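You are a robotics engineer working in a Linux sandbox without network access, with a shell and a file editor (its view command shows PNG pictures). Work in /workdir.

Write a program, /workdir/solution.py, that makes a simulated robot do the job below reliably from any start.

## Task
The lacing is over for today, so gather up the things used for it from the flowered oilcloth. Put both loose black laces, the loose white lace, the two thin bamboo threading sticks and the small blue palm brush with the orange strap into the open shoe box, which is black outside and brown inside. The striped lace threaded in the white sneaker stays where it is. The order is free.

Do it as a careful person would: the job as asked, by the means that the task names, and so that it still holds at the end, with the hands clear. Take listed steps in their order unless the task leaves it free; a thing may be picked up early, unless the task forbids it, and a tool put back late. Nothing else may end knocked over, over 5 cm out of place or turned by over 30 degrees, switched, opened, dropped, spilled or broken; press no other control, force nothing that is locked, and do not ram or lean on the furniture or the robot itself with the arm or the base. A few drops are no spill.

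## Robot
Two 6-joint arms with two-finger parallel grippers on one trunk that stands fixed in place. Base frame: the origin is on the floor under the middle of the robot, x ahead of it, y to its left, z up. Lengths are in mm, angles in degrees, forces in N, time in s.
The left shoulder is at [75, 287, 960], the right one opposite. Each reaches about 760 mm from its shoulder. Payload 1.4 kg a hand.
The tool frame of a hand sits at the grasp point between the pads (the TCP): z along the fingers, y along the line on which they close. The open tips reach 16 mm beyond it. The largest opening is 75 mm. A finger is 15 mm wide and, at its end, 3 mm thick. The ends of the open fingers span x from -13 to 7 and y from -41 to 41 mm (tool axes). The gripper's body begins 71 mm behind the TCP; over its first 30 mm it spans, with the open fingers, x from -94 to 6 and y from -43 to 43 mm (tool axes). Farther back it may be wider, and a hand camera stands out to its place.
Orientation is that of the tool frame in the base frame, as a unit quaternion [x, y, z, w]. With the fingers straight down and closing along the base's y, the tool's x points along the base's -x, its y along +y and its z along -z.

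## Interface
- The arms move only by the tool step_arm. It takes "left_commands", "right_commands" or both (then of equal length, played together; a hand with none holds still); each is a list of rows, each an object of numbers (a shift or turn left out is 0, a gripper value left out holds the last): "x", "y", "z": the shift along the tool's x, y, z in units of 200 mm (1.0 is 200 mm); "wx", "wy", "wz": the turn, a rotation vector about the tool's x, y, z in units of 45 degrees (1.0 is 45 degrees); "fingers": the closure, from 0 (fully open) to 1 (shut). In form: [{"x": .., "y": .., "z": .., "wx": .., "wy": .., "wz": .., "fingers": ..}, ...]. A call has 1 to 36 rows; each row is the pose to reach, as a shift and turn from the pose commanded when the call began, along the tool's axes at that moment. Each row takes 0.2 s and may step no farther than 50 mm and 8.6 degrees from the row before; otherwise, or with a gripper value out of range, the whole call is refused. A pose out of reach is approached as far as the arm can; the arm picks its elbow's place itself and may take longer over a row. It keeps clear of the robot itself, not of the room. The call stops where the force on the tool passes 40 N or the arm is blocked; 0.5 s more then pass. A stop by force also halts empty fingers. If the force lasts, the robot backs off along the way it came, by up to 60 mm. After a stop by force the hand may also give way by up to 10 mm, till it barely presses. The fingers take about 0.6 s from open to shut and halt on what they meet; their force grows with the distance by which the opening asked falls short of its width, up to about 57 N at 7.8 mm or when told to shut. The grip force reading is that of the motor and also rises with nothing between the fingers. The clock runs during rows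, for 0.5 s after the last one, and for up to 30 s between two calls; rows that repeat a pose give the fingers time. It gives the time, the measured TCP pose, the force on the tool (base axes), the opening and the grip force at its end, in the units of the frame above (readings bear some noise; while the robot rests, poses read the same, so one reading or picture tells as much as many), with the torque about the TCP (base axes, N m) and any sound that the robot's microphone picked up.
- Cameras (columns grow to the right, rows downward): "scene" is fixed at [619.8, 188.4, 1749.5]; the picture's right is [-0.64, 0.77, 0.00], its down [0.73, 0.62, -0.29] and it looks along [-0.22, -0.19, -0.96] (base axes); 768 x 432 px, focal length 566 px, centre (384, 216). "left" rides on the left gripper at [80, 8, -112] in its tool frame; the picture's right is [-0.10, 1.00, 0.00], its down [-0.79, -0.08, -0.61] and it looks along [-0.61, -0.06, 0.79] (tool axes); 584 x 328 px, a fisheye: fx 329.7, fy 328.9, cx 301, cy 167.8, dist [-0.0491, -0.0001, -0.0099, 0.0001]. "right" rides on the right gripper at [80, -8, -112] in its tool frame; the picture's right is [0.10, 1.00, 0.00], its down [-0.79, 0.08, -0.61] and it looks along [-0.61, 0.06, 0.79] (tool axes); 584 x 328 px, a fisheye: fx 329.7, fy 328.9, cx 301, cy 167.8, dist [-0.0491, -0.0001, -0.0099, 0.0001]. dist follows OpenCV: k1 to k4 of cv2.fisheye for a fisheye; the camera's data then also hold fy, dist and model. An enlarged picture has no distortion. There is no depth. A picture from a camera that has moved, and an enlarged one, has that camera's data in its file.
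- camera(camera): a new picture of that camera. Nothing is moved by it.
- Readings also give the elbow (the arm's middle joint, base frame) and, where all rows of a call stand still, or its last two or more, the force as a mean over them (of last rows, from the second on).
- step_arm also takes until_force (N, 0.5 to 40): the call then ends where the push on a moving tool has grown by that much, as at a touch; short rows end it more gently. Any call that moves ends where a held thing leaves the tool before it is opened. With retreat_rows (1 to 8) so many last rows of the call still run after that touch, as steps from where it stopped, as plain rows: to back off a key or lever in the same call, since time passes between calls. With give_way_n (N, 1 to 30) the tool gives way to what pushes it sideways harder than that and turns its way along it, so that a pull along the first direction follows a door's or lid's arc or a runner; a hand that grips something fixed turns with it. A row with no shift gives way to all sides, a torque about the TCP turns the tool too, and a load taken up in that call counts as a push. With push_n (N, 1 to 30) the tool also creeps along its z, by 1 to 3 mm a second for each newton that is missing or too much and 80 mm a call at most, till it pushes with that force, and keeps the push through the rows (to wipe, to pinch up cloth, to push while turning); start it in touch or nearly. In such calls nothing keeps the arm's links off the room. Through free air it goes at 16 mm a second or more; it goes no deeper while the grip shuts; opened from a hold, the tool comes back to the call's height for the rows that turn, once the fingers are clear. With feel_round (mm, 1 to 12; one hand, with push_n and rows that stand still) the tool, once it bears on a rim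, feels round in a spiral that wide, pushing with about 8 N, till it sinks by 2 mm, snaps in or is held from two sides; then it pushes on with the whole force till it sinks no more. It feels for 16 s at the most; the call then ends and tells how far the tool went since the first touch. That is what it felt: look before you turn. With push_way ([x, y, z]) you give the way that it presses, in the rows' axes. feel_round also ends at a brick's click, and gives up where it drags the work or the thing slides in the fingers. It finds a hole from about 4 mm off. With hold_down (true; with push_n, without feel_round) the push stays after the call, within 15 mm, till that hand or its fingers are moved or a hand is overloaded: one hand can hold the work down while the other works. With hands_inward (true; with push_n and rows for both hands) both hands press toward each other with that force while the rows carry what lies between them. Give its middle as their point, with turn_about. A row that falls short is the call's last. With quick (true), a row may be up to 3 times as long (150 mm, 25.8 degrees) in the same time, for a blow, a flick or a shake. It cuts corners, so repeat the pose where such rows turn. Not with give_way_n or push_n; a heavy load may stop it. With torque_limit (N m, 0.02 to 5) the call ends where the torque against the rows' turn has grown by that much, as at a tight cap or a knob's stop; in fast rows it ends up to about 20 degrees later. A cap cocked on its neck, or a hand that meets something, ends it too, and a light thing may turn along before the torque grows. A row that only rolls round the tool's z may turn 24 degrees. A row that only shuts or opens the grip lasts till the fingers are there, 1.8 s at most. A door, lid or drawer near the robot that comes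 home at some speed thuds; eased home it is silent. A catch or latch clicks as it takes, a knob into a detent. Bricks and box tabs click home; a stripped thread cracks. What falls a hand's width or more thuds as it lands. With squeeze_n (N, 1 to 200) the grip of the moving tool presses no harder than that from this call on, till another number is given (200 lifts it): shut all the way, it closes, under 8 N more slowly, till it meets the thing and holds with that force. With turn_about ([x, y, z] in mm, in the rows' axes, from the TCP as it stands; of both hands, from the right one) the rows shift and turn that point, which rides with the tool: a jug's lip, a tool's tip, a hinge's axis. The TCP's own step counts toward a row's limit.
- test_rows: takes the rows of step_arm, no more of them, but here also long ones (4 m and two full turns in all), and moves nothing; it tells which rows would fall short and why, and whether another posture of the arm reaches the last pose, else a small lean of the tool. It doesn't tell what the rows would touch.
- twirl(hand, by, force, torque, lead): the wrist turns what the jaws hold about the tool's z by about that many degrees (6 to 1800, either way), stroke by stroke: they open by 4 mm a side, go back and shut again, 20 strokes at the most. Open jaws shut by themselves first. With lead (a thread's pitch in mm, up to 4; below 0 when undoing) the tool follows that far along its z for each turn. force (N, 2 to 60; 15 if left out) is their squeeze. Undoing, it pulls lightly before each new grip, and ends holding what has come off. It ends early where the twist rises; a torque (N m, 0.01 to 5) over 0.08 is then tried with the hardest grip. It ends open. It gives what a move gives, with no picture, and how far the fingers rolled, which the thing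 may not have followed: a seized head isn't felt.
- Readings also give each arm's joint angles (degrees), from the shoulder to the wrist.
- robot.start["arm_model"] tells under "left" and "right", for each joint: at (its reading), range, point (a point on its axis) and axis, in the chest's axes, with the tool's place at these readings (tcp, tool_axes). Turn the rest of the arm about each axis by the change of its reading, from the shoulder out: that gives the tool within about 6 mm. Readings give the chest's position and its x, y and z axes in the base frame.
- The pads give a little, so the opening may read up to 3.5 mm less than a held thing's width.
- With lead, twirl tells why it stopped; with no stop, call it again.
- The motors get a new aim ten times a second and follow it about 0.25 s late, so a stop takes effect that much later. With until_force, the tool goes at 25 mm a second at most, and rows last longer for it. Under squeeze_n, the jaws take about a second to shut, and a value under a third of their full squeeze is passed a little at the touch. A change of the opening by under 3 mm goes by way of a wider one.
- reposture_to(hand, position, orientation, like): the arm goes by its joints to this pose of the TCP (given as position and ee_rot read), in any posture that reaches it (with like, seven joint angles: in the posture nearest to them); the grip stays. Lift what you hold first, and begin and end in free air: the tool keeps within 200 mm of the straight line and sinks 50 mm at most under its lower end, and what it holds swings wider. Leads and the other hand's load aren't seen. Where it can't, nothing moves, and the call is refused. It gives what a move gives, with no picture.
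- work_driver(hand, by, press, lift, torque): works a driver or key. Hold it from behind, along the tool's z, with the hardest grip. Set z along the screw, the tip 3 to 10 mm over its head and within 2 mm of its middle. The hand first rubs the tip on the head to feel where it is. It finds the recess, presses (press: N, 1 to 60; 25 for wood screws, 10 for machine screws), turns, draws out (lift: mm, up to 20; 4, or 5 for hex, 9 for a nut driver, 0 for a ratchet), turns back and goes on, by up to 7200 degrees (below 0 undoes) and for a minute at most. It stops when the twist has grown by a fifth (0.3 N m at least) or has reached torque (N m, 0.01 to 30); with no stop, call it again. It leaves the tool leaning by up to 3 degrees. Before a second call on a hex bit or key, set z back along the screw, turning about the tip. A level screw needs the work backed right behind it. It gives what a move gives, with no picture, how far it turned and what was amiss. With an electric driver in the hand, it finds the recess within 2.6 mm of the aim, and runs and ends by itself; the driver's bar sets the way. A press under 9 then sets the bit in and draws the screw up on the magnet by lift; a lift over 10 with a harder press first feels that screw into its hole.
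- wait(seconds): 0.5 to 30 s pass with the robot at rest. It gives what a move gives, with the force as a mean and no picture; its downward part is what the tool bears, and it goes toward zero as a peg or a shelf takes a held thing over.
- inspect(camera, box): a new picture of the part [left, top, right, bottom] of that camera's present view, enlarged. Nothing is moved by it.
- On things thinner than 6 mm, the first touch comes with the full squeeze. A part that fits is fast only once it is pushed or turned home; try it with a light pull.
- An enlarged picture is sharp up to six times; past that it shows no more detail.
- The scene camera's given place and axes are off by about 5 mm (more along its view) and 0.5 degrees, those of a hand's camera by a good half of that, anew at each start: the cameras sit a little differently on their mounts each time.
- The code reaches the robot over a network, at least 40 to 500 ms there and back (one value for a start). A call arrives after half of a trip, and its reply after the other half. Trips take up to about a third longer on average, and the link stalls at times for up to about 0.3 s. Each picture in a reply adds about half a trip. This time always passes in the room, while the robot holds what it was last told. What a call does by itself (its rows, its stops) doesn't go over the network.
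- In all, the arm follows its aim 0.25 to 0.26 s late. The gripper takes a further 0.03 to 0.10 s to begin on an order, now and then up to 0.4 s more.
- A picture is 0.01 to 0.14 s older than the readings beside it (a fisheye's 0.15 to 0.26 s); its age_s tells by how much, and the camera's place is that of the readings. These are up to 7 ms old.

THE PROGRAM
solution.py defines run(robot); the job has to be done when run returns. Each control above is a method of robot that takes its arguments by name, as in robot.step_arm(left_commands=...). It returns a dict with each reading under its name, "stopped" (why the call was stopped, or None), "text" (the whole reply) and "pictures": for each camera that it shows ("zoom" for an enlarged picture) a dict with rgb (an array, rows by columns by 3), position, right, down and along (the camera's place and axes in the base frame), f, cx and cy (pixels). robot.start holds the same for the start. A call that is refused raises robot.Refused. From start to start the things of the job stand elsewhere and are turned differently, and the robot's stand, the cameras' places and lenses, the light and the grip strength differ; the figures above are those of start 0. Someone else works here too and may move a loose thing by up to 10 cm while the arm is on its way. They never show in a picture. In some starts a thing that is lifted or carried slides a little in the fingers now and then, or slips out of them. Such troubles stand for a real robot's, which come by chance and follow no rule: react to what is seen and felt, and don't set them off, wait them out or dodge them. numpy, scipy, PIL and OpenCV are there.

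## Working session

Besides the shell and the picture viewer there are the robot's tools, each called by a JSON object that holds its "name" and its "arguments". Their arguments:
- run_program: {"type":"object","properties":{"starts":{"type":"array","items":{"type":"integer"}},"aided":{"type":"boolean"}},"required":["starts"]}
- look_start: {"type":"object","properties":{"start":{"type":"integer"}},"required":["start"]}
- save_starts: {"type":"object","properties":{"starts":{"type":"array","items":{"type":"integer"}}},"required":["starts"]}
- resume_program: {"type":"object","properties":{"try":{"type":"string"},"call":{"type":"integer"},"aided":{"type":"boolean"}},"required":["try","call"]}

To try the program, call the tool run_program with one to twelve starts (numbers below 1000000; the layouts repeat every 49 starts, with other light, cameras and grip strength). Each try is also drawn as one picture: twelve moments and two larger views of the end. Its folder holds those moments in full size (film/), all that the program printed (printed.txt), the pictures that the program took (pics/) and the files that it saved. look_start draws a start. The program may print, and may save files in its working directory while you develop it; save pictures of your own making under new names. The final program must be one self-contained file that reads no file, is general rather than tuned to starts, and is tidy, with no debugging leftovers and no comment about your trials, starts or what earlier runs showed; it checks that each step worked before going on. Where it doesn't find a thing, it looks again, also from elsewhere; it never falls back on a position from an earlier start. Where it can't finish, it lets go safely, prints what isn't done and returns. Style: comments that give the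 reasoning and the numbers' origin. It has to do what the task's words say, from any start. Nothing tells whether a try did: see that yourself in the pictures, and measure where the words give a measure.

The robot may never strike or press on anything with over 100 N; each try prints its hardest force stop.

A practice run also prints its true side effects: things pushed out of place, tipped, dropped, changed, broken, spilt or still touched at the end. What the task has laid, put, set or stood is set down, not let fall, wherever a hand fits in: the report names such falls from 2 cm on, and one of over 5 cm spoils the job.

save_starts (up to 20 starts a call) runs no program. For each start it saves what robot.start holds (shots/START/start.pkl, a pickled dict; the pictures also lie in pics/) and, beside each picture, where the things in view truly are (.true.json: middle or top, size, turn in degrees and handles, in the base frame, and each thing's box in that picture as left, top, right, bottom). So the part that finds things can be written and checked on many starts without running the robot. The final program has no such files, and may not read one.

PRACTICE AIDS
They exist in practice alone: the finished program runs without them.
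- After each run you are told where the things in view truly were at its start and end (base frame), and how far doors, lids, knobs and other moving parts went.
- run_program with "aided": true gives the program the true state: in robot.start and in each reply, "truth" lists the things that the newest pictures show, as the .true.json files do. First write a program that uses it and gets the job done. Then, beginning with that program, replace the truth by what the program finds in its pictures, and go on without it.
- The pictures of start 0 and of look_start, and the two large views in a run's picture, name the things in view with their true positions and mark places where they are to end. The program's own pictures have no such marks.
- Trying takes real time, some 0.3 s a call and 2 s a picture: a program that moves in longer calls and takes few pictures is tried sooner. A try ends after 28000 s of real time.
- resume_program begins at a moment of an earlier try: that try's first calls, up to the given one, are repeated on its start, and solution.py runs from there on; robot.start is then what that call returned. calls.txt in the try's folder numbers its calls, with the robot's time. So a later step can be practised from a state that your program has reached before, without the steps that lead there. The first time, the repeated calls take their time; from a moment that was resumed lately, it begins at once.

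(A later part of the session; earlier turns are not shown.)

```bash
cd /workdir; cat src/e_hand.py src/f_plans.py
```

```text
# ---------------------------------------------------------------- the hands

def block(low, high, spacing=14):
    """Points along the edges of a block."""
    ticks = [np.linspace(a, b, int((b - a) / spacing) + 2) for a, b in zip(low, high)]
    points = np.stack(combinations(*ticks), -1)
    return points[(np.isclose(points, low) | np.isclose(points, high)).sum(1) >= 2]


def finger_outline(gap, side):
    """A finger in the tool frame, measured in pictures of it: a wedge that is flat toward the camera."""
    rings = [(z, -5 - 0.85 * (16 - z), 3 + 0.2 * (16 - z)) for z in range(16, -5, -4)]
    rings += [(-18, -35, 14), (-32, -50, 22), (-45, -72, 29), (-52, -94, 29), (-63, -94, 29)]
    return np.array([(x, side * (gap / 2 + y), z) for z, back, thick in rings
                     for x in (7, (7 + back) / 2, back) for y in (0, thick)], float)


def hand_outline(gap):
    """Points on the fingers, their rail, the motor, the camera on its stalk, and the wrist."""
    turn = heading(np.arange(0, 360, 30))
    rounds = [at_height(turn * radius + (-44, 0), z)
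              for radius, z in ((30, -100), (30, -120), (50, -140), (72, -160), (72, -190))]
    return np.concatenate([finger_outline(gap, -1), finger_outline(gap, 1), block((-94, -44, -85), (6, 44, -63)),
                           block((-94, -16, -108), (-72, 16, -85)), block((-15, -13, -127), (70, 13, -117)),
                           block((70, -25, -136), (102, 25, -106)), *rounds])


def carry_points(points, tips, axes):
    """Points of the tool frame in the base frame, for one pose or many."""
    return tips[..., None, :] + (points - TIP) @ np.swapaxes(axes, -1, -2)


def tip_drop(axes, gap):
    """How far the lowest corner of the fingertips, which are 12 x 3 mm, lies below their middle."""
    return 6 * np.abs(axes[..., 2, 0]) + (gap / 2 + 3) * np.abs(axes[..., 2, 1])


def wrist_axes(angles):
    """The tool's axes for rows of an arm's bearing, pitch, swing and roll."""
    bearings = Rotation.from_rotvec(angles[:, :1] * UP, degrees=True)
    return (bearings * Rotation.from_euler("YXZ", angles[:, 1:], degrees=True)).as_matrix() @ DOWN


class Hand:
    """One arm. Poses are given as the place of the fingertips and the tool's axes, both in the map."""

    ZOOM = [110, 0, 490, 190]  # the part of its camera's view from the cloth below it to the fingertips

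    def __init__(self, robot, side):
        self.robot, self.side = robot, side
        self.sign = 1 if side == "left" else -1
        self.error, self.located = np.zeros(6), None  # of the readings; and the pose in which it was found
        self.read(robot.start)
        self.aim = (self.tcp, self.tool)
        self.asked, self.gripping = min(self.gap, OPENING), False  # the opening that the fingers were last told

        model = robot.start["arm_model"][side]
        base, shoulder, _, elbow, wrist, swing, _ = np.array(model["point"]) + robot.start["chest position"]
        tool, tcp = np.array(model["tool_axes"]), np.array(model["tcp"]) + robot.start["chest position"]
        normal = np.cross(model["axis"][5], model["axis"][1])
        drop = abs((swing - wrist) @ normal)
        self.base = base[:2]
        self.shoulder = (np.linalg.norm(shoulder[:2] - base[:2]), shoulder[2])
        self.links = (np.linalg.norm(elbow - shoulder), np.linalg.norm(wrist - elbow), drop)
        self.hub = tool @ (wrist + normal * ((swing - wrist) @ normal) - tcp)  # where the last two axes meet
        upper, fore = elbow - shoulder, wrist - elbow
        self.elbow_zero = model["at"][3] - np.degrees(np.arccos(upper @ fore / self.links[0] / self.links[1]))
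        self.ranges = np.array(model["range"])[[1, 3, 4, 6]]

    def read(self, reply):
        self.tcp = np.array(reply[self.side + "_position"], float)
        self.tool = Rotation.from_quat(reply[self.side + "_ee_rot"]).as_matrix()
        self.gap, self.force = reply[self.side + "_finger_gap"], reply[self.side + "_force"]

    def skew(self):
        return Rotation.from_rotvec(self.error[3:], degrees=True).as_matrix()

    @property
    def axes(self):
        return self.skew() @ self.tool

    @property
    def tips(self):
        return self.tcp + self.error[:3] + self.axes @ TIP

    def near(self, pose):
        """Whether the hand has only gone up or down since it had this pose as read, which leaves its error alone."""
        return (pose is not None and np.linalg.norm((self.tcp - pose[0])[:2]) < 30
                and Rotation.from_matrix(self.tool @ pose[1].T).magnitude() < np.radians(8))

    def as_read(self, tips, axes):
        """What the readings will say when the hand truly has this pose."""
        return tips - axes @ TIP - self.error[:3], self.skew().T @ axes

    def posture(self, tcp, tool):
        """For poses as read: the arm's angles (bearing, pitch, swing, roll) and the room to its joints' ends."""
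        hub = tcp + tool @ self.hub
        toward = hub[..., :2] - self.base
        turn = bearing(toward)
        local = Rotation.from_rotvec(-turn[..., None] * UP, degrees=True) * Rotation.from_matrix(tool @ DOWN)
        back, swing, roll = local.as_euler("YXZ", degrees=True).T
        upper, fore, drop = self.links
        out = np.linalg.norm(toward, axis=-1) + drop * np.sin(np.radians(back)) - self.shoulder[0]
        high = hub[..., 2] + drop * np.cos(np.radians(back)) - self.shoulder[1]
        bend = np.arccos(np.clip((out ** 2 + high ** 2 - upper ** 2 - fore ** 2) / (2 * upper * fore), -1, 1))
        shoulder = np.degrees(np.arctan2(out, high) - np.arctan2(fore * np.sin(bend), upper + fore * np.cos(bend)))
        elbow = np.degrees(bend) + self.elbow_zero
        joints = np.stack([shoulder, elbow, 180 + back - shoulder - elbow, roll], -1)
        room = np.minimum(joints - self.ranges[:, 0], self.ranges[:, 1] - joints).min(-1)
        # A nearly straight elbow leaves no reach for corrections, and a wide swing locks the wrist.
        room = np.minimum(room, np.minimum(np.degrees(bend) - 15, 65 - np.abs(swing)))
        # The robot keeps the camera, the fingers' drive and the wrist off the plate that bears the arms.
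        wrist = at_height(self.base + (out + self.shoulder[0])[..., None] * heading(turn), high + self.shoulder[1])
        for centre, radius in ((tcp + tool @ CAMERA, 30), (tcp + tool @ [-50, 0, -54], 68), (wrist, 62)):
            room = np.minimum(room, np.linalg.norm(np.maximum(centre[..., ::2] - PLATE, 0), axis=-1) - radius)
        return np.stack([turn, back, swing, roll], -1), room

    def room(self, tips, axes):
        return self.posture(*self.as_read(tips, axes))[1]

    def play(self, poses, gaps=None, **options):
        """Run through poses as read, one a row; a stop by force, a block or a slip is a Setback."""
        gaps = np.full(len(poses), self.asked) if gaps is None else gaps
        for first in range(0, len(poses), 36):
            part, (start, axes) = poses[first:first + 36], self.aim
            rows = [np.r_[(tcp - start) @ axes / 200, Rotation.from_matrix(axes.T @ tool).as_rotvec(degrees=True) / 45,
                          1 - gap / OPENING] for (tcp, tool), gap in zip(part, gaps[first:])]
            rows = [dict(zip(("x", "y", "z", "wx", "wy", "wz", "fingers"), map(float, row))) for row in rows]
            try:
                reply = self.robot.step_arm(**{self.side + "_commands": rows}, **options)
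            except self.robot.Refused as refusal:
                raise Setback(f"the {self.side} arm refused a move: {refusal}") from None
            self.read(reply)
            # After a stop, or at the end of its reach, the arm's next rows count from where it is.
            at_limit = "out of reach" in reply["text"]
            self.aim = (self.tcp, self.tool) if reply["stopped"] or at_limit else part[-1]
            if reply["stopped"] or np.linalg.norm(self.tcp - part[-1][0]) > (15 if at_limit else 35):
                raise Setback(f"the {self.side} arm stopped: {reply['stopped'] or 'short of its goal'}")

    def path(self, start, end, step):
        """Rows between two poses as read: straight for the TCP, while the wrist's angles change evenly."""
        (first, first_room), (last, last_room) = self.posture(*start), self.posture(*end)
        share = np.linspace(0, 1, 41)[:, None]
        places, angles = start[0] + share * (end[0] - start[0]), first + share * (last - first)
        # Where the wrist would come to its end midway, the fingers pitch outward by as much as it takes.
        options = angles[:, None] - np.arange(0, 31)[:, None] * [0, 1, 0, 0]
        room = self.posture(np.repeat(places, 31, 0), wrist_axes(options.reshape(-1, 4)))[1].reshape(-1, 31)
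        angles = options[np.arange(41), np.minimum(room, min(first_room, last_room, 4) - 0.5).argmax(1)]
        # Easing in and out peaks at 1.57 times the mean pace; a row may turn 8.6 degrees.
        rows = np.maximum(np.linalg.norm(np.diff(places, axis=0), axis=1) / step, np.abs(np.diff(angles, axis=0)).sum(1) / 8)
        rows = np.r_[0, np.cumsum(rows + 1e-6)]
        moments = rows[-1] * (0.5 - 0.5 * np.cos(np.linspace(0, np.pi, int(1.57 * rows[-1]) + 2)[1:]))
        poses = np.array([np.interp(moments, rows, values) for values in np.c_[places, angles].T]).T
        return list(zip(poses[:, :3], wrist_axes(poses[:, 3:])))

    def move(self, *poses, step=45):
        """Go through the poses, and rest a row so that a picture taken next is not older than the move."""
        rows = [self.aim]
        for pose in poses:
            rows += self.path(rows[-1], self.as_read(*pose), step)
        self.play(rows[1:] + rows[-1:])

    def eased(self, tips, axes):
        """This pose, pitched away from the shoulder as far as needed: high up, the wrist can't point straight down."""
        hinge = at_height(heading(bearing(tips[:2] - self.base) - 90), 0)
        turned = Rotation.from_rotvec(np.arange(0, 61, 2)[:, None] * hinge, degrees=True).as_matrix() @ axes
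        return tips, turned[np.minimum(self.room(tips, turned), 4).argmax()]

    def highest(self, place, axes, height):
        """The eased pose over this place at that height, or as near below it as the arm reaches."""
        poses = [self.eased(at_height(place, z), axes) for z in np.arange(height, CLEAR, -20)]
        return next((pose for pose in poses if self.room(*pose) > 3), poses[-1])

    def nudge(self, shift):
        self.play(self.path(self.aim, (self.aim[0] + shift, self.aim[1]), 5))

    def settle(self, tips, axes, within):
        """Get there by the readings: the joints' friction leaves the arm up to 8 mm off, so aim beyond by as much.

        The height may stay 5 mm off, as turning back upward only winds up the friction.
        """
        tcp, tool = self.as_read(tips, axes)
        for _ in range(7):
            shift, turn = tcp - self.tcp, tool @ self.tool.T
            shift[2] *= abs(shift[2]) > 5
            if np.linalg.norm(shift) < within and Rotation.from_matrix(turn).magnitude() < np.radians(1.5):
                return
            self.play(self.path(self.aim, (self.aim[0] + shift, turn @ self.aim[1]), 20))
            if np.linalg.norm(self.aim[0] - self.tcp) > 24:
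                raise Setback(f"something is in the {self.side} hand's way")

    def sink(self, tips, force=4):
        """Go down to this place of the fingertips; True if the hand met something first.

        Friction alone holds the arm back now and then, and shows as about 4 N. So it takes both signs to tell
        a touch: the arm stays put, and the force is higher than that, clearly so or for two steps. A tilted
        hand gives way at the wrist with little force, but falls behind by more than friction's 12 mm.
        """
        start, stuck, lag = self.tcp[2], 0, 0.0
        while self.tips[2] > tips[2]:
            before, going = self.tcp[2], self.tcp[2] < start - 3
            # Steering sideways while the fingers rest on something would drag it.
            self.nudge(at_height(0.5 * (tips - self.tips)[:2] * (stuck == 0 and lag < 5), -2.5))
            stuck = stuck + 1 if before - self.tcp[2] < 1 else 0
            lag = max(lag + 2.5 - (before - self.tcp[2]), 0) * going
            if lag > 14 or stuck >= (1 if self.force[2] > 8 else 2 if going and self.force[2] > force else 9):
                return True
        return False

    def ease_off(self):
        """Lift until the fingers are just free: pressed on the box's floor, they would drag it as they open."""
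        start = self.tcp[2]
        for _ in range(8):
            if self.tcp[2] < start + 1.5:
                self.nudge(3 * UP)

    def lowest(self):
        """The height of the lower fingertip."""
        return self.tips[2] - tip_drop(self.axes, self.gap)

    def open_to(self, gap):
        """The first row lasts until the fingers are there, and the second lets the thing come to rest."""
        self.asked, self.gripping = gap, False
        self.play([self.aim] * 2, squeeze_n=200)

    def grip(self, squeeze, press=0.0):
        """Shut the fingers; the last 12 mm go in steps, so that a thin thing is met gently."""
        gaps = np.minimum([12, 8, 4, 0, 0], self.asked)
        self.asked, self.gripping = 0.0, True
        self.play([(self.aim[0] - press * UP, self.aim[1])] * len(gaps), gaps, squeeze_n=squeeze)

    def holds(self):
        """Shut on nothing, the opening reads 0; on a stick or a single strand it reads over 2."""
        return self.gripping and self.gap > 0.8

    def rise(self, height):
        """Straight up, the fingers first in their own attitude until they are above the rim."""
        place, axes = self.tips[:2], self.axes
        heights = [z for z in (min(CLEAR, height), height) if z > self.tips[2] + 5]
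        if heights:
            self.move(*(self.eased(at_height(place, z), axes) for z in sorted(set(heights))), step=20)

    def travel(self, tips, axes, height=TRAVEL, step=45):
        """Up, across above the box's rim, and down to this pose."""
        self.rise(height)
        self.move(self.eased(at_height(tips[:2], max(height, tips[2])), axes), (tips, axes), step=step)

    def park(self):
        """Beside the table's near corner, where the arm hides nothing from the scene camera."""
        place = np.array([190.0, 430.0 * self.sign, 1000.0])
        if np.linalg.norm(self.tips - place) > 40:
            self.travel(place, tool_axes(45 * self.sign, 10))

    def picture(self):
        """The hand's view, without the part that its own fingers and their rail cover."""
        picture = Picture(self.robot.inspect(camera=self.side, box=self.ZOOM)["pictures"]["zoom"])
        for part in (finger_outline(self.gap, -1), finger_outline(self.gap, 1), block((-94, -70, -75), (7, 70, -55))):
            covered = hull_mask(picture.project(self.tcp + part @ self.tool.T), picture.usable.shape)
            picture.usable &= ~grow(covered, 12)
        return picture


# ---------------------------------------------------------------- choosing poses

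class Plan:
    def __init__(self, hand, tips, yaw, pitch, lean, gap, cost):
        self.hand, self.tips, self.gap, self.cost = hand, tips, gap, cost
        self.yaw, self.pitch, self.lean = yaw, pitch, lean
        self.axes = tool_axes(yaw, pitch, lean)
        self.floor = tips[2] + tip_drop(self.axes, gap)  # where the tips' middle is when their lowest corner touches

    def at(self, height):
        return at_height(self.tips[:2], height), self.axes


def cheapest(hands, tips, angles, gaps, cost, fits=None, shifts=(0,)):
    """The cheapest of the poses that a hand reaches, also from above and with the shifts, and that fits.

    Each joint keeps 5 degrees to its end, as the readings may prove that far off.
    """
    plans, order = [], np.argsort(cost, kind="stable")
    order = order[np.isfinite(cost[order])]
    for hand in hands:
        for first in range(0, len(order), 400):
            part = order[first:first + 400]
            axes = tool_axes(*angles[part].T)
            above = at_height(tips[part, :2], np.maximum(tips[part, 2], CLEAR))
            good = np.all([hand.room(place + shift, axes) > 5 for place in (tips[part], above) for shift in shifts], 0)
            if fits and good.any():
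                good[good] = fits(part[good], axes[good])
            if good.any():
                best = part[good.argmax()]
                plans.append(Plan(hand, tips[best], *angles[best], gaps[best], cost[best]))
                break
    return min(plans, key=lambda plan: plan.cost, default=None)


def plan_grasp(hands, box, thing, grips, failed=()):
    """The most upright way to one of the grips that keeps the hand from the box, unlike those that failed."""
    # After a miss, the hand leans no more than 7.5 degrees.
    most = min(thing.most_lean, 7.5) if failed else thing.most_lean
    row, flip, pitch, lean = combinations(np.arange(len(grips)), [0, 180], np.arange(-35, 41, 5),
                                          np.arange(-most, most + 1, 2.5))
    tips, yaw = at_height(grips[row, :2], thing.floor), grips[row, 2] + flip
    outlines = np.array([hand_outline(gap) for gap in grips[:, 3]])

    def fits(part, axes):
        return box.clearance(carry_points(outlines[row[part]], tips[part], axes), inside=False) > thing.margin

    cost = grips[row, 4] + 0.7 * np.abs(pitch) + 3 * np.abs(lean)
    for plan in failed:
        cost += 25 * (np.linalg.norm(tips - plan.tips, axis=1) < 10) * (np.abs(wrap(yaw - plan.yaw)) < 20)
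    return cheapest(hands, tips, np.c_[yaw, pitch, lean], grips[row, 3], cost, fits)


def plan_rake(hands, box, table, thing):
    """How to draw a stick or the brush sideways to where it can be gripped; gives the plan and the shift.

    The shut fingers go in edgewise behind a stick, leant so that only their tips come near the wall.
    Behind the brush they stand 36 mm apart, so that it doesn't turn.
    """
    if isinstance(thing, Lace):
        return None
    gap, turn, lead = (0.0, 0, 12.0) if isinstance(thing, Stick) else (36.0, 90, 18.0)
    outline = hand_outline(gap)
    outline = outline[outline[:, 2] < -10]
    for distance, side in zip(*combinations(np.arange(40, 161, 15), [90, -90])):
        way = heading(thing.yaw + side)
        shift, goal = distance * way, thing.middle + distance * way
        if box.outside(thing.points + shift).min() < 8 or sample(table, goal[None])[0] < 30:
            continue
        # A shift that is 12 mm short must do as well.
        if not plan_grasp(hands, box, thing, thing.grips(np.zeros(SHAPE)) + np.r_[shift - 12 * way, 0, 0, 0]):
            continue
        # The tips are 6 mm thick together, and may be 5 mm off. Where the gap is too narrow for that,
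        # they nudge the box aside by the rest.
        behind = thing.width / 2 + np.clip(box.outside(thing.middle) - thing.width / 2 - 5, 10, lead)
        place = thing.middle - behind * way
        nudge = at_height(max(5 - box.outside(place), 0) * way, 0)
        flip, pitch, lean = combinations([0, 180], np.arange(-35, 51, 5), np.arange(-40, 41, 2.5))
        tips = np.tile(at_height(place, TABLE), (len(flip), 1))
        plan = cheapest(hands, tips, np.c_[thing.yaw + turn + flip, pitch, lean], np.full(len(flip), gap),
                        np.abs(pitch) + (1 + gap / 10) * np.abs(lean),
                        lambda part, axes: box.clearance(carry_points(outline, tips[part] + nudge, axes), False) > 5,
                        shifts=(0, at_height(shift + behind * way, 0)))
        if plan:
            return plan, shift + (behind - thing.width / 2) * way
    return None


def plan_placing(grasp, box, table, thing, pile):
    """Where and how to lower the held thing into the box: level, clear of the walls, and beside the others."""
    # The pads turn what they grip square to them, so the lean of the grasp doesn't stay with it.
    load = at_height(thing.outline(grasp.tips[:2]), 0) @ tool_axes(grasp.yaw, grasp.pitch) + TIP
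    turns = np.c_[tuple(combinations(box.yaw + np.arange(0, 360, 15), np.arange(-35, 41, 5), np.arange(-24, 25, 6)))]
    axes = tool_axes(*turns.T)
    heights = ((load - TIP) @ np.swapaxes(axes, 1, 2))[..., 2] * (0.1 if isinstance(thing, Lace) else 1)
    lift = np.maximum(-heights.min(1), tip_drop(axes, thing.release))
    fall = lift + heights.mean(1)
    turn_cost = 4 * fall + 0.5 * np.abs(turns[:, 1:]).sum(1) + 0.03 * np.abs(wrap(turns[:, 0] - grasp.yaw))

    spots = np.c_[tuple(combinations(np.arange(-105, 106, 15), np.arange(-48, 49, 8)))]
    # A box that stands out over the table's edge would tip if the hand pressed on that part.
    inland = sample(table, box.place(spots))
    spot_cost = np.where(inland > 40, 0.4 * np.maximum(80 - inland, 0), np.inf)
    for points, bulk in pile:
        spot_cost += bulk * np.exp(-((spots[:, None] - points) ** 2).sum(2).min(1) / 35 ** 2)

    # What comes within 12 mm of the rim's height has to keep off the walls: by 8 mm, and better by 24.
    points = carry_points(np.r_[hand_outline(thing.release), load], at_height(np.zeros((len(axes), 2)), lift), axes)
    low = np.where(TABLE + WALL + points[..., 2:] < RIM + 12, points[..., :2] @ box.axes.T, 0)
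    extent = np.maximum(low.max(1)[:, None] + spots, -low.min(1)[:, None] - spots)
    clearance = (BOX_HALF - WALL - extent).min(-1)
    turn, spot = np.nonzero((clearance > 8) & (fall < 18)[:, None])
    cost = turn_cost[turn] + spot_cost[spot] + 0.15 * np.maximum(24 - clearance[turn, spot], 0) ** 2
    tips = at_height(box.place(spots[spot]), TABLE + WALL + lift[turn])
    return cheapest([grasp.hand], tips, turns[turn], np.full(len(turn), thing.release), cost)


def plan_view(hands, point, along, sees):
    """A pose from which the hand's camera looks at a point, with its picture's long side along a heading.

    `sees` tells for places of the camera whether the box leaves the point in sight from there.
    """
    angles = np.c_[tuple(combinations(np.arange(0, 360, 15), np.arange(-30, 46, 5), np.arange(-20, 21, 10)))]
    axes = tool_axes(*angles.T)
    sight = axes @ [-0.39, 0, 0.92]  # the middle of what the camera sees in front of the fingertips
    eye = point - (340 if point[2] < RIM else 270) * sight
    tips = eye + axes @ (TIP - CAMERA)
    cost = np.degrees(np.arccos(-sight[:, 2])) + 15 * np.abs(heading(angles[:, 0] - along)[:, 0])
    cost[~sees(eye[:, :2]) | (tips[:, 2] < TRAVEL) | (sight[:, 2] > -0.7)] = np.inf
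    return cheapest(hands, tips, angles, np.full(len(cost), OPENING), cost)
```

```bash
cd /workdir; cat src/d_things.py
```

```text
# ---------------------------------------------------------------- the things on the cloth

def usual(view, image, size):
    """The median of the surroundings: what the bare cloth looks like there, in light or shade."""
    known = view.seen.astype(np.uint8)
    if not known.any():
        return image
    nearest = ndimage.distance_transform_edt(known[::4, ::4] == 0, return_distances=False, return_indices=True)
    small = ndimage.median_filter(cv2.blur(image, (3, 3))[::4, ::4][tuple(nearest)], size // 8 * 2 + 1)
    return cv2.resize(small, SHAPE[::-1], interpolation=cv2.INTER_LINEAR)


def find_cloth(view, box):
    """The oilcloth: the rectangle round the chain of pink flowers that surrounds the box."""
    pattern = view.pattern()
    bright = view.light > np.percentile(view.light[view.seen], 90) - 0.7
    flowers = grow(grow((pattern[..., 0] > 0.025) & (pattern[..., 1] < 0.005) & bright & grow(view.seen, -4), -1), 1)
    chain = blobs(grow(flowers, 40) | (box.outside(GRID) < 60), 1)[0]
    places = GRID[flowers & chain]
    return ((GRID >= places.min(0) - 4) & (GRID <= places.max(0) + 4)).all(2)


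def find_sneaker(view):
    """The sneaker's surroundings: 160 mm round its eyelets, the only strong yellow on the table."""
    strong = (blur(view.yellow, 0.7) > 0.8) & (np.abs(blur(view.pink, 0.7)) < 0.15) & view.seen
    strong &= view.light > usual(view, view.light, 72) - 1
    for group in blobs(grow(strong, 20), 1)[:1]:
        if len(blobs(strong & group, 10)) >= 3:
            return np.linalg.norm(GRID - GRID[strong & group].mean(0), axis=2) < 160
    return np.zeros(SHAPE, bool)


def sneaker_parts(view, sneaker):
    """What must not be gripped there: the shoe's middle, its dark lines, and the free end of its lace."""
    parts = grow(sneaker, -50)
    for bunch in bunches(black_cords(view), 30):
        # A single strand shows under 1500 pixels, and a hank over 2300.
        if (bunch & sneaker).any() and (bunch & ~sneaker).sum() < 1900:
            parts |= grow(bunch, 7)
    return parts


def blue_parts(view):
    """Deep blue: red is little more than half of blue."""
    return (blur(view.pink + view.yellow, 1) < -0.55) & view.seen


def orange_parts(view):
    """Strong orange: red is over twice blue, and well over green."""
    return (blur(view.pink + view.yellow, 1) > 0.75) & (blur(view.pink, 1) > 0.2) & view.seen


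def bristle_parts(view):
    """The underside of the brush: white tufts in a square grid, 7.2 mm apart, which make two crossing waves."""
    detail, waves = (view.light - view.smooth(view.light, 3)) * view.seen, []
    for yaw in range(0, 180, 10):
        phase = GRID @ (heading(yaw) * 2 * np.pi / 7.2).astype(np.float32)
        waves.append(cv2.magnitude(*(blur(detail * wave(phase), 5) for wave in (np.cos, np.sin))))
    # The tufts cover 3000 pixels with waves of 0.2 and more; crossing laces pass 0.09 on 300 pixels at most.
    return np.any([np.zeros(SHAPE, bool)] + blobs(np.minimum(waves[:9], waves[9:]).max(0) > 0.09, 700), 0)


def brush_parts(view):
    return blue_parts(view) | orange_parts(view) | bristle_parts(view)


def yellow_parts(view):
    yellow = view.smooth(view.yellow, 1)
    return (cv2.morphologyEx(yellow, cv2.MORPH_TOPHAT, disc(5)) > 0.06) & view.seen


def white_cords(view):
    """White lace: thin lines that are lighter than their own shadows, and bluer than the cream cloth."""
    pink, warm = blur(view.pink, 1), blur(view.pink + view.yellow, 1)
    # The print's lilacs are bluer too, but they are also pinker.
    cool = (usual(view, warm, 72) - warm > 0.03) & (pink - usual(view, pink, 72) < 0.015)
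    raised = cv2.morphologyEx(blur(view.light, 0.7), cv2.MORPH_TOPHAT, disc(4)) > 0.12
    pale = view.light > usual(view, view.light, 72) - 0.6
    return cool & raised & pale & grow(view.seen, -4) & ~grow(blue_parts(view), 6)


def black_cords(view):
    """Black lace: lines and bundles under 19 mm wide with less than 0.4 of the light beside them, or 0.55 in shade."""
    light = np.where(view.seen, blur(view.light, 0.7), 0).astype(np.float32)
    beside = cv2.morphologyEx(light, cv2.MORPH_CLOSE, disc(9))
    dark = beside - light > np.interp(beside, [4, 5], [0.6, 0.9])
    # Shade on the cloth is warmer than the cloth, and the lace is not.
    warm = blur(view.pink + view.yellow, 1)
    return dark & view.seen & (warm < usual(view, warm, 72) + 0.2) & ~grow(blue_parts(view), 6)


def bunches(cords, least):
    """Cord pixels in groups that hang together, each of at least so many pixels, the largest first."""
    groups = [cords & blob for blob in blobs(grow(cords, 3), least)]
    return sorted((group for group in groups if group.sum() >= least), key=np.sum, reverse=True)


def distance_to_line(points, ends):
    way = ends[1] - ends[0]
    share = np.clip((points - ends[0]) @ way / (way @ way), 0, 1)
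    return np.linalg.norm(points - ends[0] - share[..., None] * way, axis=-1)


class Thing:
    """Something that goes into the box; each kind sets the figures that differ."""

    height = 3.0  # above the table, of what the cameras see of it
    slack, overlap = 3, 0.75  # it still lies there if this share of it shows within so many mm
    floor, margin = TABLE, 5.0  # the height of the fingertips at the grasp, and the hand's least distance to the box
    squeeze, press = 200, 0.0  # the full grip; and how much lower the hand aims while the fingers close
    held = (0.8, 40.0)  # what the opening may read with it between the fingers
    enough = 70.0  # the length that has to show for a try, if no view shows it whole
    release = OPENING
    hang, trail = 15.0, 0.0  # how far it may reach below the fingertips; and how far a loose strand may
    most_lean = 12.5  # leant farther, the upper finger passes over it
    rest = 7.0  # how high over the box's floor it is let go; the located hand may be 5 mm lower than it seems
    bulk = 8.0  # what it costs to bring the fingers down on it, once it lies in the box

    def __init__(self, mask):
        self.mask, self.points = mask, GRID[mask].astype(float)
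        self.middle = self.points.mean(0)

    def outline(self, grip):
        """Points round it as it lies, from where it is gripped."""
        return cv2.convexHull(self.points.astype(np.float32))[:, 0] - grip

    def fouls(self, others, place, yaw, gap):
        """The cost of this grip if the fingers would close on something else as well."""
        span = place + np.linspace(-gap / 2 - 8, gap / 2 + 8, 30)[:, None, None] * heading(yaw + 90)
        return 50 * sample(others, span + np.array([[-10], [0], [10]]) * heading(yaw)).max()

    def lies_in(self, view):
        """Whether the view shows it where it was found; if little of that place is in view, it is taken to."""
        place = self.mask & grow(view.seen, -6)
        return place.sum() < 0.15 * self.mask.sum() or grow(self.shows(view), self.slack)[place].mean() > self.overlap


class Brush(Thing):
    name, shows = "blue palm brush", staticmethod(brush_parts)
    height, held, most_lean = 19.0, (22.0, 66.0), 17.5
    bulk = 120.0  # what is let go on top of it falls 3 cm

    def __init__(self, mask):
        super().__init__(mask)
        spread, axes = np.linalg.eigh(np.cov(self.points.T))
        # An oval's length is 3.8 times its points' deviation along it.
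        self.yaw, (self.width, self.length) = bearing(axes[:, 1]), 3.8 * np.sqrt(spread)
        self.whole = abs(self.length - BRUSH_SIZE[0]) < 12 and abs(self.width - BRUSH_SIZE[1]) < 9

    def grips(self, others):
        """Rows of x, y, yaw, opening and cost. It is longer than the opening, so it is taken more or less across."""
        found = []
        for shift, turn in zip(*combinations(np.arange(-20, 21, 10), np.arange(-30, 31, 10))):
            place, side = self.middle + shift * heading(self.yaw), heading(self.yaw + turn + 90)
            # Up to the brush's height a finger is some 24 mm wide, and it needs 5 mm of room to come down.
            across = (self.points - place)[np.abs((self.points - place) @ heading(self.yaw + turn)) < 12] @ side
            if np.ptp(across) < OPENING - 10:
                middle = place + side * (across.min() + across.max()) / 2
                cost = 1.2 * (abs(turn) + abs(shift)) + self.fouls(others, middle, self.yaw + turn, OPENING)
                found.append([*middle, self.yaw + turn, OPENING, cost])
        return np.reshape(found, (-1, 5))


class Stick(Thing):
    name, shows = "bamboo stick", staticmethod(yellow_parts)
    height, width, held, enough, release, hang = CORD / 2, CORD, (1.8, 9.0), 85.0, 24.0, 50.0
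    squeeze = 20  # the full grip can shoot it out from the fingertips
    bulk = 60.0  # lying on laces, it flips if a finger presses on its end

    def __init__(self, ends, reach, score):
        """It shows between the ends; hidden or lying over yellow print, it may go on as far as the reach."""
        super().__init__(distance_to_line(GRID, ends) < 1.5)
        self.ends, self.reach, self.score = ends, reach, score
        self.yaw, self.length = bearing(ends[1] - ends[0]), np.linalg.norm(ends[1] - ends[0])
        self.middle = np.r_[ends, reach].mean(0)
        self.whole = score > 55 and np.linalg.norm(reach[1] - reach[0]) < STICK_LENGTHS[0] + 45

    def outline(self, grip):
        return self.reach - grip

    def grips(self, others):
        """It weighs so little that it can be taken off its middle, where that keeps the hand from the box."""
        places = [(self.middle + shift * heading(self.yaw), abs(shift) / 2) for shift in (-24, -12, 0, 12, 24)]
        return np.array([[*place, self.yaw, 18, cost + self.fouls(others, place, self.yaw, 18)] for place, cost in places])


class Lace(Thing):
    whole, yaw, slack, overlap, hang = True, 0.0, 6, 0.6, 150.0
    rest = 16.0  # by then most of it lies on the floor
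    squeeze = 20  # a harder pinch squeezes strands out from between the pads
    press = 4.0  # a slightly tilted hand has to follow the cloth as it closes, or it loses the lowest strand

    def outline(self, grip):
        """Its loops droop when it is lifted, which draws them in."""
        return 0.8 * super().outline(grip)

    def grips(self, others):
        """Pinches across all strands near its middle, so that it hangs short, with the fingertips on free cloth."""
        own, ticks = blur(self.mask, 1), np.arange(-130.0, 131, 2)
        others, corners, found = grow(others & ~grow(self.mask, 4), 3), super().outline(0), []
        for yaw in range(0, 180, 15):
            places = self.middle + ticks[:, None, None] * heading(yaw) + ticks[:, None] * heading(yaw + 90)
            cords, foreign = (cv2.blur(sample(image, places), (1, 9)) for image in (own, others))
            farthest = np.linalg.norm(places[:, :, None] - corners, axis=-1).max(-1)
            options = []
            for gap in (35, 48, 61, OPENING):
                beyond = np.abs(np.arange(-70, 71, 2)) - gap / 2
                # A strand makes two samples across. The weights are mm of hanging length.
                caught = ndimage.convolve1d(cords, (beyond < -4) / 2, mode="constant")
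                missed = ndimage.convolve1d(cords, np.interp(beyond, [-7, -3, 8, 30], [0, 0.5, 0.5, 0]), mode="constant")
                fouled = ndimage.convolve1d(foreign, (beyond < 8) / 2, mode="constant")
                cost = farthest + 25 * missed + 60 * fouled - 10 * np.minimum(caught, 4) + 0.1 * gap + 999 * (caught < 1)
                options.append((cost, gap))
            for cost, gap in options:
                best = (cost == ndimage.minimum_filter(cost, 9)) & (cost < min(cost.min() + 40, 900))
                found += [[*place, yaw, gap, value] for place, value in zip(places[best], cost[best])]
        found = np.reshape(found, (-1, 5))
        return found[np.argsort(found[:, 4])[:80]]


class WhiteLace(Lace):
    name, shows = "white lace", staticmethod(white_cords)
    height = 8.0


class BlackLace(Lace):
    name, shows = "black lace", staticmethod(black_cords)
    release = 55.0
    trail = 400.0  # a strand that escapes the pinch frees a whole turn of the hank


class Tail(Lace):
    """A strand that hangs over the rim. It is pinched just outside the wall, where it is still at the rim's height."""

    name, release, trail = "lace over the rim", 55.0, BlackLace.trail
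    floor, margin, press, most_lean = RIM - 12, 1.5, 0.0, 5.0

    def __init__(self, place, outward):
        super().__init__(np.linalg.norm(GRID - place, axis=2) < 40)
        self.outward = outward

    def lies_in(self, view):
        return True

    def grips(self, _):
        """The fingers close along the wall, as near to it as they fit; a slanting strand may need a shifted try."""
        return np.array([[*self.middle + out * heading(self.outward) + shift * heading(self.outward + 90),
                          self.outward, OPENING, 2 * out + abs(shift) / 2]
                         for out in np.arange(10, 25, 2) for shift in (-22, 0, 22)])


def find_brushes(view):
    """Blue blobs of about the brush's size with the orange strap across them, or its bristles if it lies upturned."""
    blue, orange, bristles, found = blue_parts(view), orange_parts(view), bristle_parts(view), []
    for blob in blobs(grow(grow(blue | bristles, 10), -10), 600):
        body = grow(grow((blue | orange | bristles) & grow(blob, 3), -1), 1)
        if (body & bristles).any() or (body & orange).sum() > 60 and (body & blue).sum() > 300:
            found.append(Brush(hull_mask(np.argwhere(body)[:, ::-1], SHAPE)))
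    return [brush for brush in found if brush.length < BRUSH_SIZE[0] + 25]


def find_white_laces(view):
    """The coil shows 1600 pixels and more; glints along edges make under 600."""
    return [WhiteLace(bunch) for bunch in bunches(white_cords(view), 900)[:1]]


def find_black_laces(view):
    """A hank shows about 3000 pixels, and the free end of the sneaker's lace under 1500."""
    laces = []
    for bunch in bunches(black_cords(view), 1600):
        points = GRID[bunch]
        # One hank shows up to 4400 pixels and spans 200 mm; two that are overexposed show hardly more.
        if len(points) < (3600 if cv2.minEnclosingCircle(points)[1] > 120 else 5000):
            laces.append(BlackLace(bunch))
            continue
        # Two hanks that touch are parted into two compact halves, starting along their longest extent.
        way = np.linalg.eigh(np.cov(points.T))[1][:, 1]
        first = (points - points.mean(0)) @ way < 0
        for _ in range(10):
            distances = [np.linalg.norm(points - points[part].mean(0), axis=1) for part in (first, ~first)]
            first = distances[0] < distances[1]
        for part in (first, ~first):
            mask = np.zeros(SHAPE, bool)
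            mask[bunch] = part
            laces.append(BlackLace(bunches(mask, 1)[0]))
    return laces


def yellow_ridge(strips):
    """For rows of yellowness and light across lines: how much yellower each place is than 5 mm to both sides.

    A step in brightness, as at the table's edge, has a yellow fringe of up to 0.1, which is taken off. In warm
    light a dark lace looks yellow too, but it is 1.4 darker than the cloth, and a stick with its shadow only 0.9.
    """
    yellow, light = strips[..., 0], strips[..., 1]
    left, right = np.roll(light, 7, -1), np.roll(light, -7, -1)
    ridge = yellow - np.maximum(np.roll(yellow, 5, -1), np.roll(yellow, -5, -1))
    darkest = ndimage.minimum_filter1d(light, 5)
    return (ridge - 0.07 * np.minimum(np.abs(left - right), 1.2)) * (darkest > np.minimum(left, right) - 1.15)


def trace_stick(layers, middle, yaw):
    """Fit a line to the ridge near this guess; gives the stick on it, if there is one."""
    along, across, first, last = np.arange(-200.0, 201), np.arange(-20.0, 21), 165, 236
    for _ in range(3):
        way, side = heading(yaw), heading(yaw + 90)
        places = middle + along[:, None, None] * way + across[:, None] * side
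        strips = cv2.blur(np.dstack([sample(layer, places) for layer in layers]), (1, 3))
        known = strips[:, 20, 2] > 0.99
        ridge = yellow_ridge(strips)[:, 19:22].max(1) * known
        # The ridge is 0.1 high where the picture is overexposed, and elsewhere 0.16 or more.
        level = np.clip(np.percentile(ridge[first:last], 75), 0.08, 0.16)
        # A ridge speaks for the stick, and a line no yellower than the cloth against it. A printed leaf says nothing.
        excess = strips[:, 19:22, 0].max(1) - ndimage.median_filter(np.percentile(strips[..., 0], 40, axis=1), 41)
        signs = (np.clip(2 * ridge / level - 0.5, 0, 1) - 2 * np.clip(2 - 3 * excess / level, 0, 1) - 0.1) * known
        total = np.r_[0, np.cumsum(signs)]
        last = np.argmax(total - np.minimum.accumulate(total))
        first = last - np.argmin(total[last::-1])
        if total[last] - total[first] < 30:
            return None
        core = strips[first:last, 17:24, 0]
        weights = np.maximum(core - core.mean(1, keepdims=True), 0) + 1e-6
        offsets = weights @ across[17:24] / weights.sum(1)
        slope, shift = np.polyfit(along[first:last], offsets, 1, w=np.maximum(signs[first:last], 0.01))
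        line = middle + along[:, None] * way + (shift + slope * along[:, None]) * side
        ends = line[[first, last - 1]]
        middle, yaw, half = ends.mean(0), bearing(ends[1] - ends[0]), (last - first) // 2
        first, last = 200 - half, 200 + half
    # Each way in which a stick of either length could lie there, with the signs summed over it.
    spans = np.array([(start, start + length) for length in STICK_LENGTHS for start in range(401 - length)])
    sums = total[spans[:, 1]] - total[spans[:, 0]]
    likely = spans[sums > sums.max() - 12]
    return Stick(ends, line[[likely.min(), likely.max()]], sums.max()) if sums.max() > 45 else None


def find_sticks(view):
    """Straight yellow lines; the print's yellow leaves are shorter than 35 mm."""
    if view.seen.sum() < 500:
        return []
    layers = [np.where(view.seen, view.smooth(image, 1), view.smooth(image, 4)) for image in (view.yellow, view.light)]
    layers.append(view.seen.astype(np.float32))
    places = GRID[view.seen]
    centre = (places.min(0) + places.max(0)) / 2
    half = int(np.linalg.norm(np.ptp(places, axis=0)) / 2) + 1
    stack, guesses = np.dstack(layers).astype(np.float32), []
    for yaw in range(0, 180, 3):
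        way, side = heading(yaw), heading(yaw + 90)
        corner = centre - half * (way + side)
        turned = cv2.warpAffine(stack, np.c_[side, 2 * way, corner - ORIGIN][::-1], (2 * half, half),
                                flags=cv2.INTER_LINEAR | cv2.WARP_INVERSE_MAP)
        ridge = np.clip(yellow_ridge(cv2.blur(turned, (1, 3))) / 0.08, -0.1, 1) * (turned[..., 2] > 0.99)
        score = cv2.blur(ridge, (1, 35))
        peaks = (score > 0.5) & (score == cv2.dilate(score, np.ones((31, 11))))
        guesses += [(corner + 2 * i * way + j * side, yaw) for i, j in np.argwhere(peaks)]
    sticks = []
    for stick in sorted(filter(None, (trace_stick(layers, *guess) for guess in guesses)), key=lambda stick: -stick.score):
        # Leaves in line with the end of a real stick make a false one that shares this end.
        if all((distance_to_line(stick.points, other.ends) < 4).mean() < 0.2 for other in sticks):
            sticks.append(stick)
    return sticks
```

```bash
cd /workdir; cat dev/x_log.py dev/build.py dev/summ.sh; ls; ls dev; ls tries | tail -20
```

```text
import pickle as _pickle, traceback as _tb, builtins as _bi, re as _re
_inner_run=run
_LOG=open('trace.txt','w')
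def _fmt(a):
    if isinstance(a,dict): return '{'+' '.join(f'{k}={_fmt(v)}' for k,v in a.items() if k!='axes')+'}'
    if isinstance(a,Hand): return a.side
    if isinstance(a,(list,tuple)): return '('+' '.join(_fmt(v) for v in a)+')'
    if isinstance(a,(float,np.floating)): return f'{a:.2f}'.rstrip('0').rstrip('.')
    return str(a)
def note(*a):
    _bi.print(*[_fmt(x) for x in a],file=_LOG,flush=True)
_DUMP=[]
class _Spy:
    def __init__(s,robot): s._r=robot;s.start=robot.start;s.Refused=robot.Refused;s.n=0
    def __getattr__(s,name):
        f=getattr(s._r,name)
        def g(**kw):
            s.n+=1
            try: r=f(**kw)
            except s.Refused as e:
                note(s.n,name,'REFUSED',e);raise
            if name=='step_arm':
                side='left' if 'left_commands' in kw else 'right';rows=kw[side+'_commands'];l=rows[-1]
                extra=[t for t in r['text'].split('\n') if t.strip() and not t.startswith(('time','left_','right_','chest','stops so far','left joints allow','right joints allow'))]
                note('#',s.n,f"t={r['time']}",side[0],len(rows),'d',np.round([l['x']*200,l['y']*200,l['z']*200],1),'->',r[side+'_position'],'F',r[side+'_force'],'gap',r[side+'_finger_gap'],r[side+'_gripper_force'],{k:v for k,v in kw.items() if 'commands' not in k} or '')
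                if extra or r['stopped']: note('!',s.n,r['stopped'] or '',extra or '')
            else: note('#',s.n,name,kw)
            return r
        return g
_look=Job.look
def _look2(self,hand):
    p,ok=_look(self,hand);_DUMP.append((self.robot.n,hand.side,p.position,p.axes,hand.tips,hand.axes,hand.gap,self.box.centre,self.box.yaw));return p,ok
Job.look=_look2
_play=Hand.play
def _play2(self,poses,*a,**k):
    try: _play(self,poses,*a,**k)
    finally:
        if len(poses)>3: note('~',self.side[0],self.tcp-self.aim[0],Rotation.from_matrix(self.tool@self.aim[1].T).as_rotvec(degrees=True),'at',self.tcp)
Hand.play=_play2
def run(robot):
    np.set_printoptions(precision=1,suppress=True,linewidth=200)
    try: _inner_run(_Spy(robot))
    except Exception:
        note(_tb.format_exc());_bi.print('CRASH',_tb.format_exc()[-300:])
    _pickle.dump(_DUMP,open('dump.pkl','wb'))
import glob,sys
src=''.join(open(f).read() for f in sorted(glob.glob('/workdir/src/*.py')))
for extra in sys.argv[1:]: src+='\n'+open(extra).read()
open('/workdir/solution.py','w').write(src.rstrip()+'\n')
#!/bin/bash
# brief of runs: summ.sh 014
for d in /workdir/runs/$1_*; do echo "== $(basename $d)"; grep -v 'stops so far' $d/trace.txt | grep '^!\|SETBACK\|Traceback\|located None' | cut -c1-${2:-150} | head -12; done
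dev
pics
runs
shots
solution.py
src
start0
v
base.py
build.py
core.py
crop.py
data.py
ends.py
fake.py
geo.py
inbox.py
layout.py
loc0.py
locset.py
mosaic.py
runpics.py
seq.py
sheet.py
sinks.py
stickset.py
summ.sh
t1.py
t10.py
t11.py
t12.py
t13.py
t14.py
t15.py
t16.py
t17.py
t18.py
t19.py
t2.py
t20.py
t21.py
t22.py
t23.py
t24.py
t25.py
t3.py
t4.py
t5.py
t6.py
t7.py
t8.py
t9.py
x_body.py
x_collect.py
x_exp1.py
x_exp2.py
x_log.py
x_pic.py
x_pinch.pyls: cannot access 'tries': No such file or directory
```

```bash
cd /workdir; ls runs | tail -14; python3 - <<'E'
import glob,re,numpy as np
for d in sorted(glob.glob('runs/022_*')):
    out=[]
    for k,l in enumerate(open(d+'/trace.txt')):
        if l.startswith('~'):
            v=[float(x) for x in re.findall(r'-?\d+\.?\d*(?:e[-+]?\d+)?',l)]
            if len(v)>=9:
                n=np.linalg.norm(v[:3]); r=np.linalg.norm(v[3:6])
                out.append((k,l[2],n,r,v))
    ns=np.array([o[2] for o in out]); rs=np.array([o[3] for o in out])
    print(d,len(out),'med %.1f p90 %.1f max %.1f | rot med %.1f max %.1f'%(np.median(ns),np.percentile(ns,90),ns.max(),np.median(rs),rs.max()))
E
```

```text
020_start22
021_start22
022_start12
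022_start22
022_start25
022_start26
022_start27
022_start29
022_start30
022_start31
022_start32
022_start33
022_start35
022_start36
runs/022_start12 87 med 5.3 p90 10.5 max 15.9 | rot med 0.7 max 1.3
runs/022_start22 89 med 5.5 p90 11.0 max 14.6 | rot med 0.7 max 1.6
runs/022_start25 215 med 5.9 p90 10.8 max 20.2 | rot med 0.8 max 2.0
runs/022_start26 91 med 5.9 p90 11.0 max 14.9 | rot med 0.7 max 1.5
runs/022_start27 102 med 5.0 p90 11.2 max 14.1 | rot med 0.7 max 1.5
runs/022_start29 85 med 5.3 p90 10.5 max 14.4 | rot med 0.8 max 1.3
runs/022_start30 94 med 5.7 p90 10.8 max 16.4 | rot med 0.8 max 2.8
runs/022_start31 85 med 4.8 p90 8.7 max 15.4 | rot med 0.7 max 3.6
runs/022_start32 93 med 8.1 p90 18.3 max 27.8 | rot med 1.0 max 5.2
runs/022_start33 89 med 5.5 p90 9.9 max 12.7 | rot med 0.8 max 1.3
runs/022_start35 87 med 5.2 p90 10.1 max 16.4 | rot med 0.7 max 1.4
runs/022_start36 90 med 5.4 p90 9.7 max 12.4 | rot med 0.7 max 1.4
```

```bash
cd /workdir; d=$(ls -d runs/022_*25*); grep -n 'FETCH\|SETBACK\|placing\|located None\|top\|tails\|  view' $d/trace.txt | cut -c1-260 | head -60
```

```text
14:FETCH blue palm brush [ 534.2 -298.2] {hand=right tips=[ 534.2 -298.3  720. ] gap=75 cost=3.5 yaw=4.63 pitch=5 lean=0 floor=720.52} None
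44:  placing {hand=right tips=[450.8 -36.8 723.5] gap=75 cost=4.87 yaw=355.33 pitch=5 lean=0 floor=724.05}
90:FETCH bamboo stick [ 414.7 -178.7] {hand=right tips=[ 414.7 -178.7  720. ] gap=18 cost=18.5 yaw=0.05 pitch=5 lean=5 floor=721.57} None
121:  placing {hand=right tips=[454.7  10.9 726.6] gap=24 cost=83.53 yaw=355.23 pitch=5 lean=12 floor=730.26}
169:FETCH bamboo stick [392.  144.9] {hand=left tips=[392.  144.9 720. ] gap=18 cost=0 yaw=7.32 pitch=0 lean=0 floor=720} None
202:  placing {hand=left tips=[358.5 -61.4 728.4] gap=24 cost=48.93 yaw=400.32 pitch=-5 lean=0 floor=728.9}
251:FETCH white lace [ 372.5 -263.7] {hand=right tips=[ 377.7 -266.7  720. ] gap=75 cost=21.5 yaw=330 pitch=0 lean=0 floor=720} None
280:  placing {hand=right tips=[554.7 -53.4 726.9] gap=75 cost=46.1 yaw=355.31 pitch=40 lean=0 floor=730.71}
288:  located None tips [555.9 -54.2 878.6]
334:  tails ()
335:FETCH black lace [362.4 262.2] {hand=left tips=[372.3 260.8 720. ] gap=75 cost=39.54 yaw=315 pitch=0 lean=0 floor=720} None
368:  placing {hand=left tips=[539.1 -60.1 726.9] gap=55 cost=59.13 yaw=355.31 pitch=40 lean=0 floor=730.71}
374:  top [ 451.7  -34.6 1236.9]
379:  located None tips [536.8 -62.2 875.3]
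383:  located None tips [538.9 -61.6 911.3]
387:  located None tips [540.5 -62.4 963.2]
388:SETBACK held the left hand's camera does not find the cloth's print
389:  placing {hand=left tips=[539.1 -60.1 726.9] gap=55 cost=59.13 yaw=355.31 pitch=40 lean=0 floor=730.71}
394:  top [ 453.   -37.3 1236.1]
399:  located None tips [538.7 -61.5 874.6]
403:  located None tips [538.3 -60.4 910.1]
407:  located None tips [540.  -61.5 965.4]
408:SETBACK held the left hand's camera does not find the cloth's print
409:  placing {hand=left tips=[539.1 -60.1 726.9] gap=55 cost=59.13 yaw=355.31 pitch=40 lean=0 floor=730.71}
414:  top [ 451.2  -35.3 1235.2]
419:  located None tips [539.6 -62.7 878.6]
423:  located None tips [537.9 -60.4 908. ]
427:  located None tips [537.4 -60.5 963.4]
428:SETBACK held the left hand's camera does not find the cloth's print
468:  tails ([432.5  57.3])
469:FETCH lace over the rim [432.5  57.3] {hand=left tips=[433.5  69.3 824. ] gap=75 cost=24 yaw=85.17 pitch=0 lean=0 floor=824} None
494:  placing {hand=left tips=[554.  -61.8 726.9] gap=55 cost=52.55 yaw=355.17 pitch=40 lean=0 floor=730.71}
499:  top [ 450.7  -36.9 1235.3]
504:  located None tips [554.2 -63.9 877.5]
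570:  tails ([452.8  55.4])
571:FETCH lace over the rim [452.8  55.4] {hand=left tips=[453.8  67.4 824. ] gap=75 cost=24 yaw=85.22 pitch=0 lean=0 floor=824} None
596:  placing {hand=left tips=[554.  -61.9 726.9] gap=55 cost=60.53 yaw=355.22 pitch=40 lean=0 floor=730.71}
601:  top [ 453.2  -37.8 1231.1]
606:  located None tips [553.8 -62.7 879.4]
654:  tails ()
655:FETCH black lace [496.7 252. ] {hand=left tips=[500.1 257.3 720. ] gap=75 cost=60.98 yaw=75 pitch=0 lean=0 floor=720} None
688:  placing {hand=left tips=[539.  -60.5 727.8] gap=55 cost=92.17 yaw=340.19 pitch=40 lean=0 floor=731.63}
693:  top [ 452.1  -35.5 1234.2]
698:  located None tips [537.6 -62.3 875.3]
702:  located None tips [538.  -61.5 914.7]
706:  located None tips [538.2 -61.4 960. ]
707:SETBACK held the left hand's camera does not find the cloth's print
708:  placing {hand=left tips=[539.  -60.5 727.8] gap=55 cost=92.17 yaw=340.19 pitch=40 lean=0 floor=731.63}
713:  top [ 453.6  -37.3 1233. ]
718:  located None tips [537.6 -62.3 876.6]
722:  located None tips [538.7 -61.9 918. ]
726:  located None tips [538.8 -61.7 958.2]
727:SETBACK held the left hand's camera does not find the cloth's print
728:  placing {hand=left tips=[539.  -60.5 727.8] gap=55 cost=92.17 yaw=340.19 pitch=40 lean=0 floor=731.63}
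733:  top [ 454.6  -37.  1230.8]
738:  located None tips [537.9 -62.3 875.7]
742:  located None tips [538.4 -61.4 915. ]
746:  located None tips [539.2 -62.2 961.4]
747:SETBACK held the left hand's camera does not find the cloth's print
787:  tails ()
```

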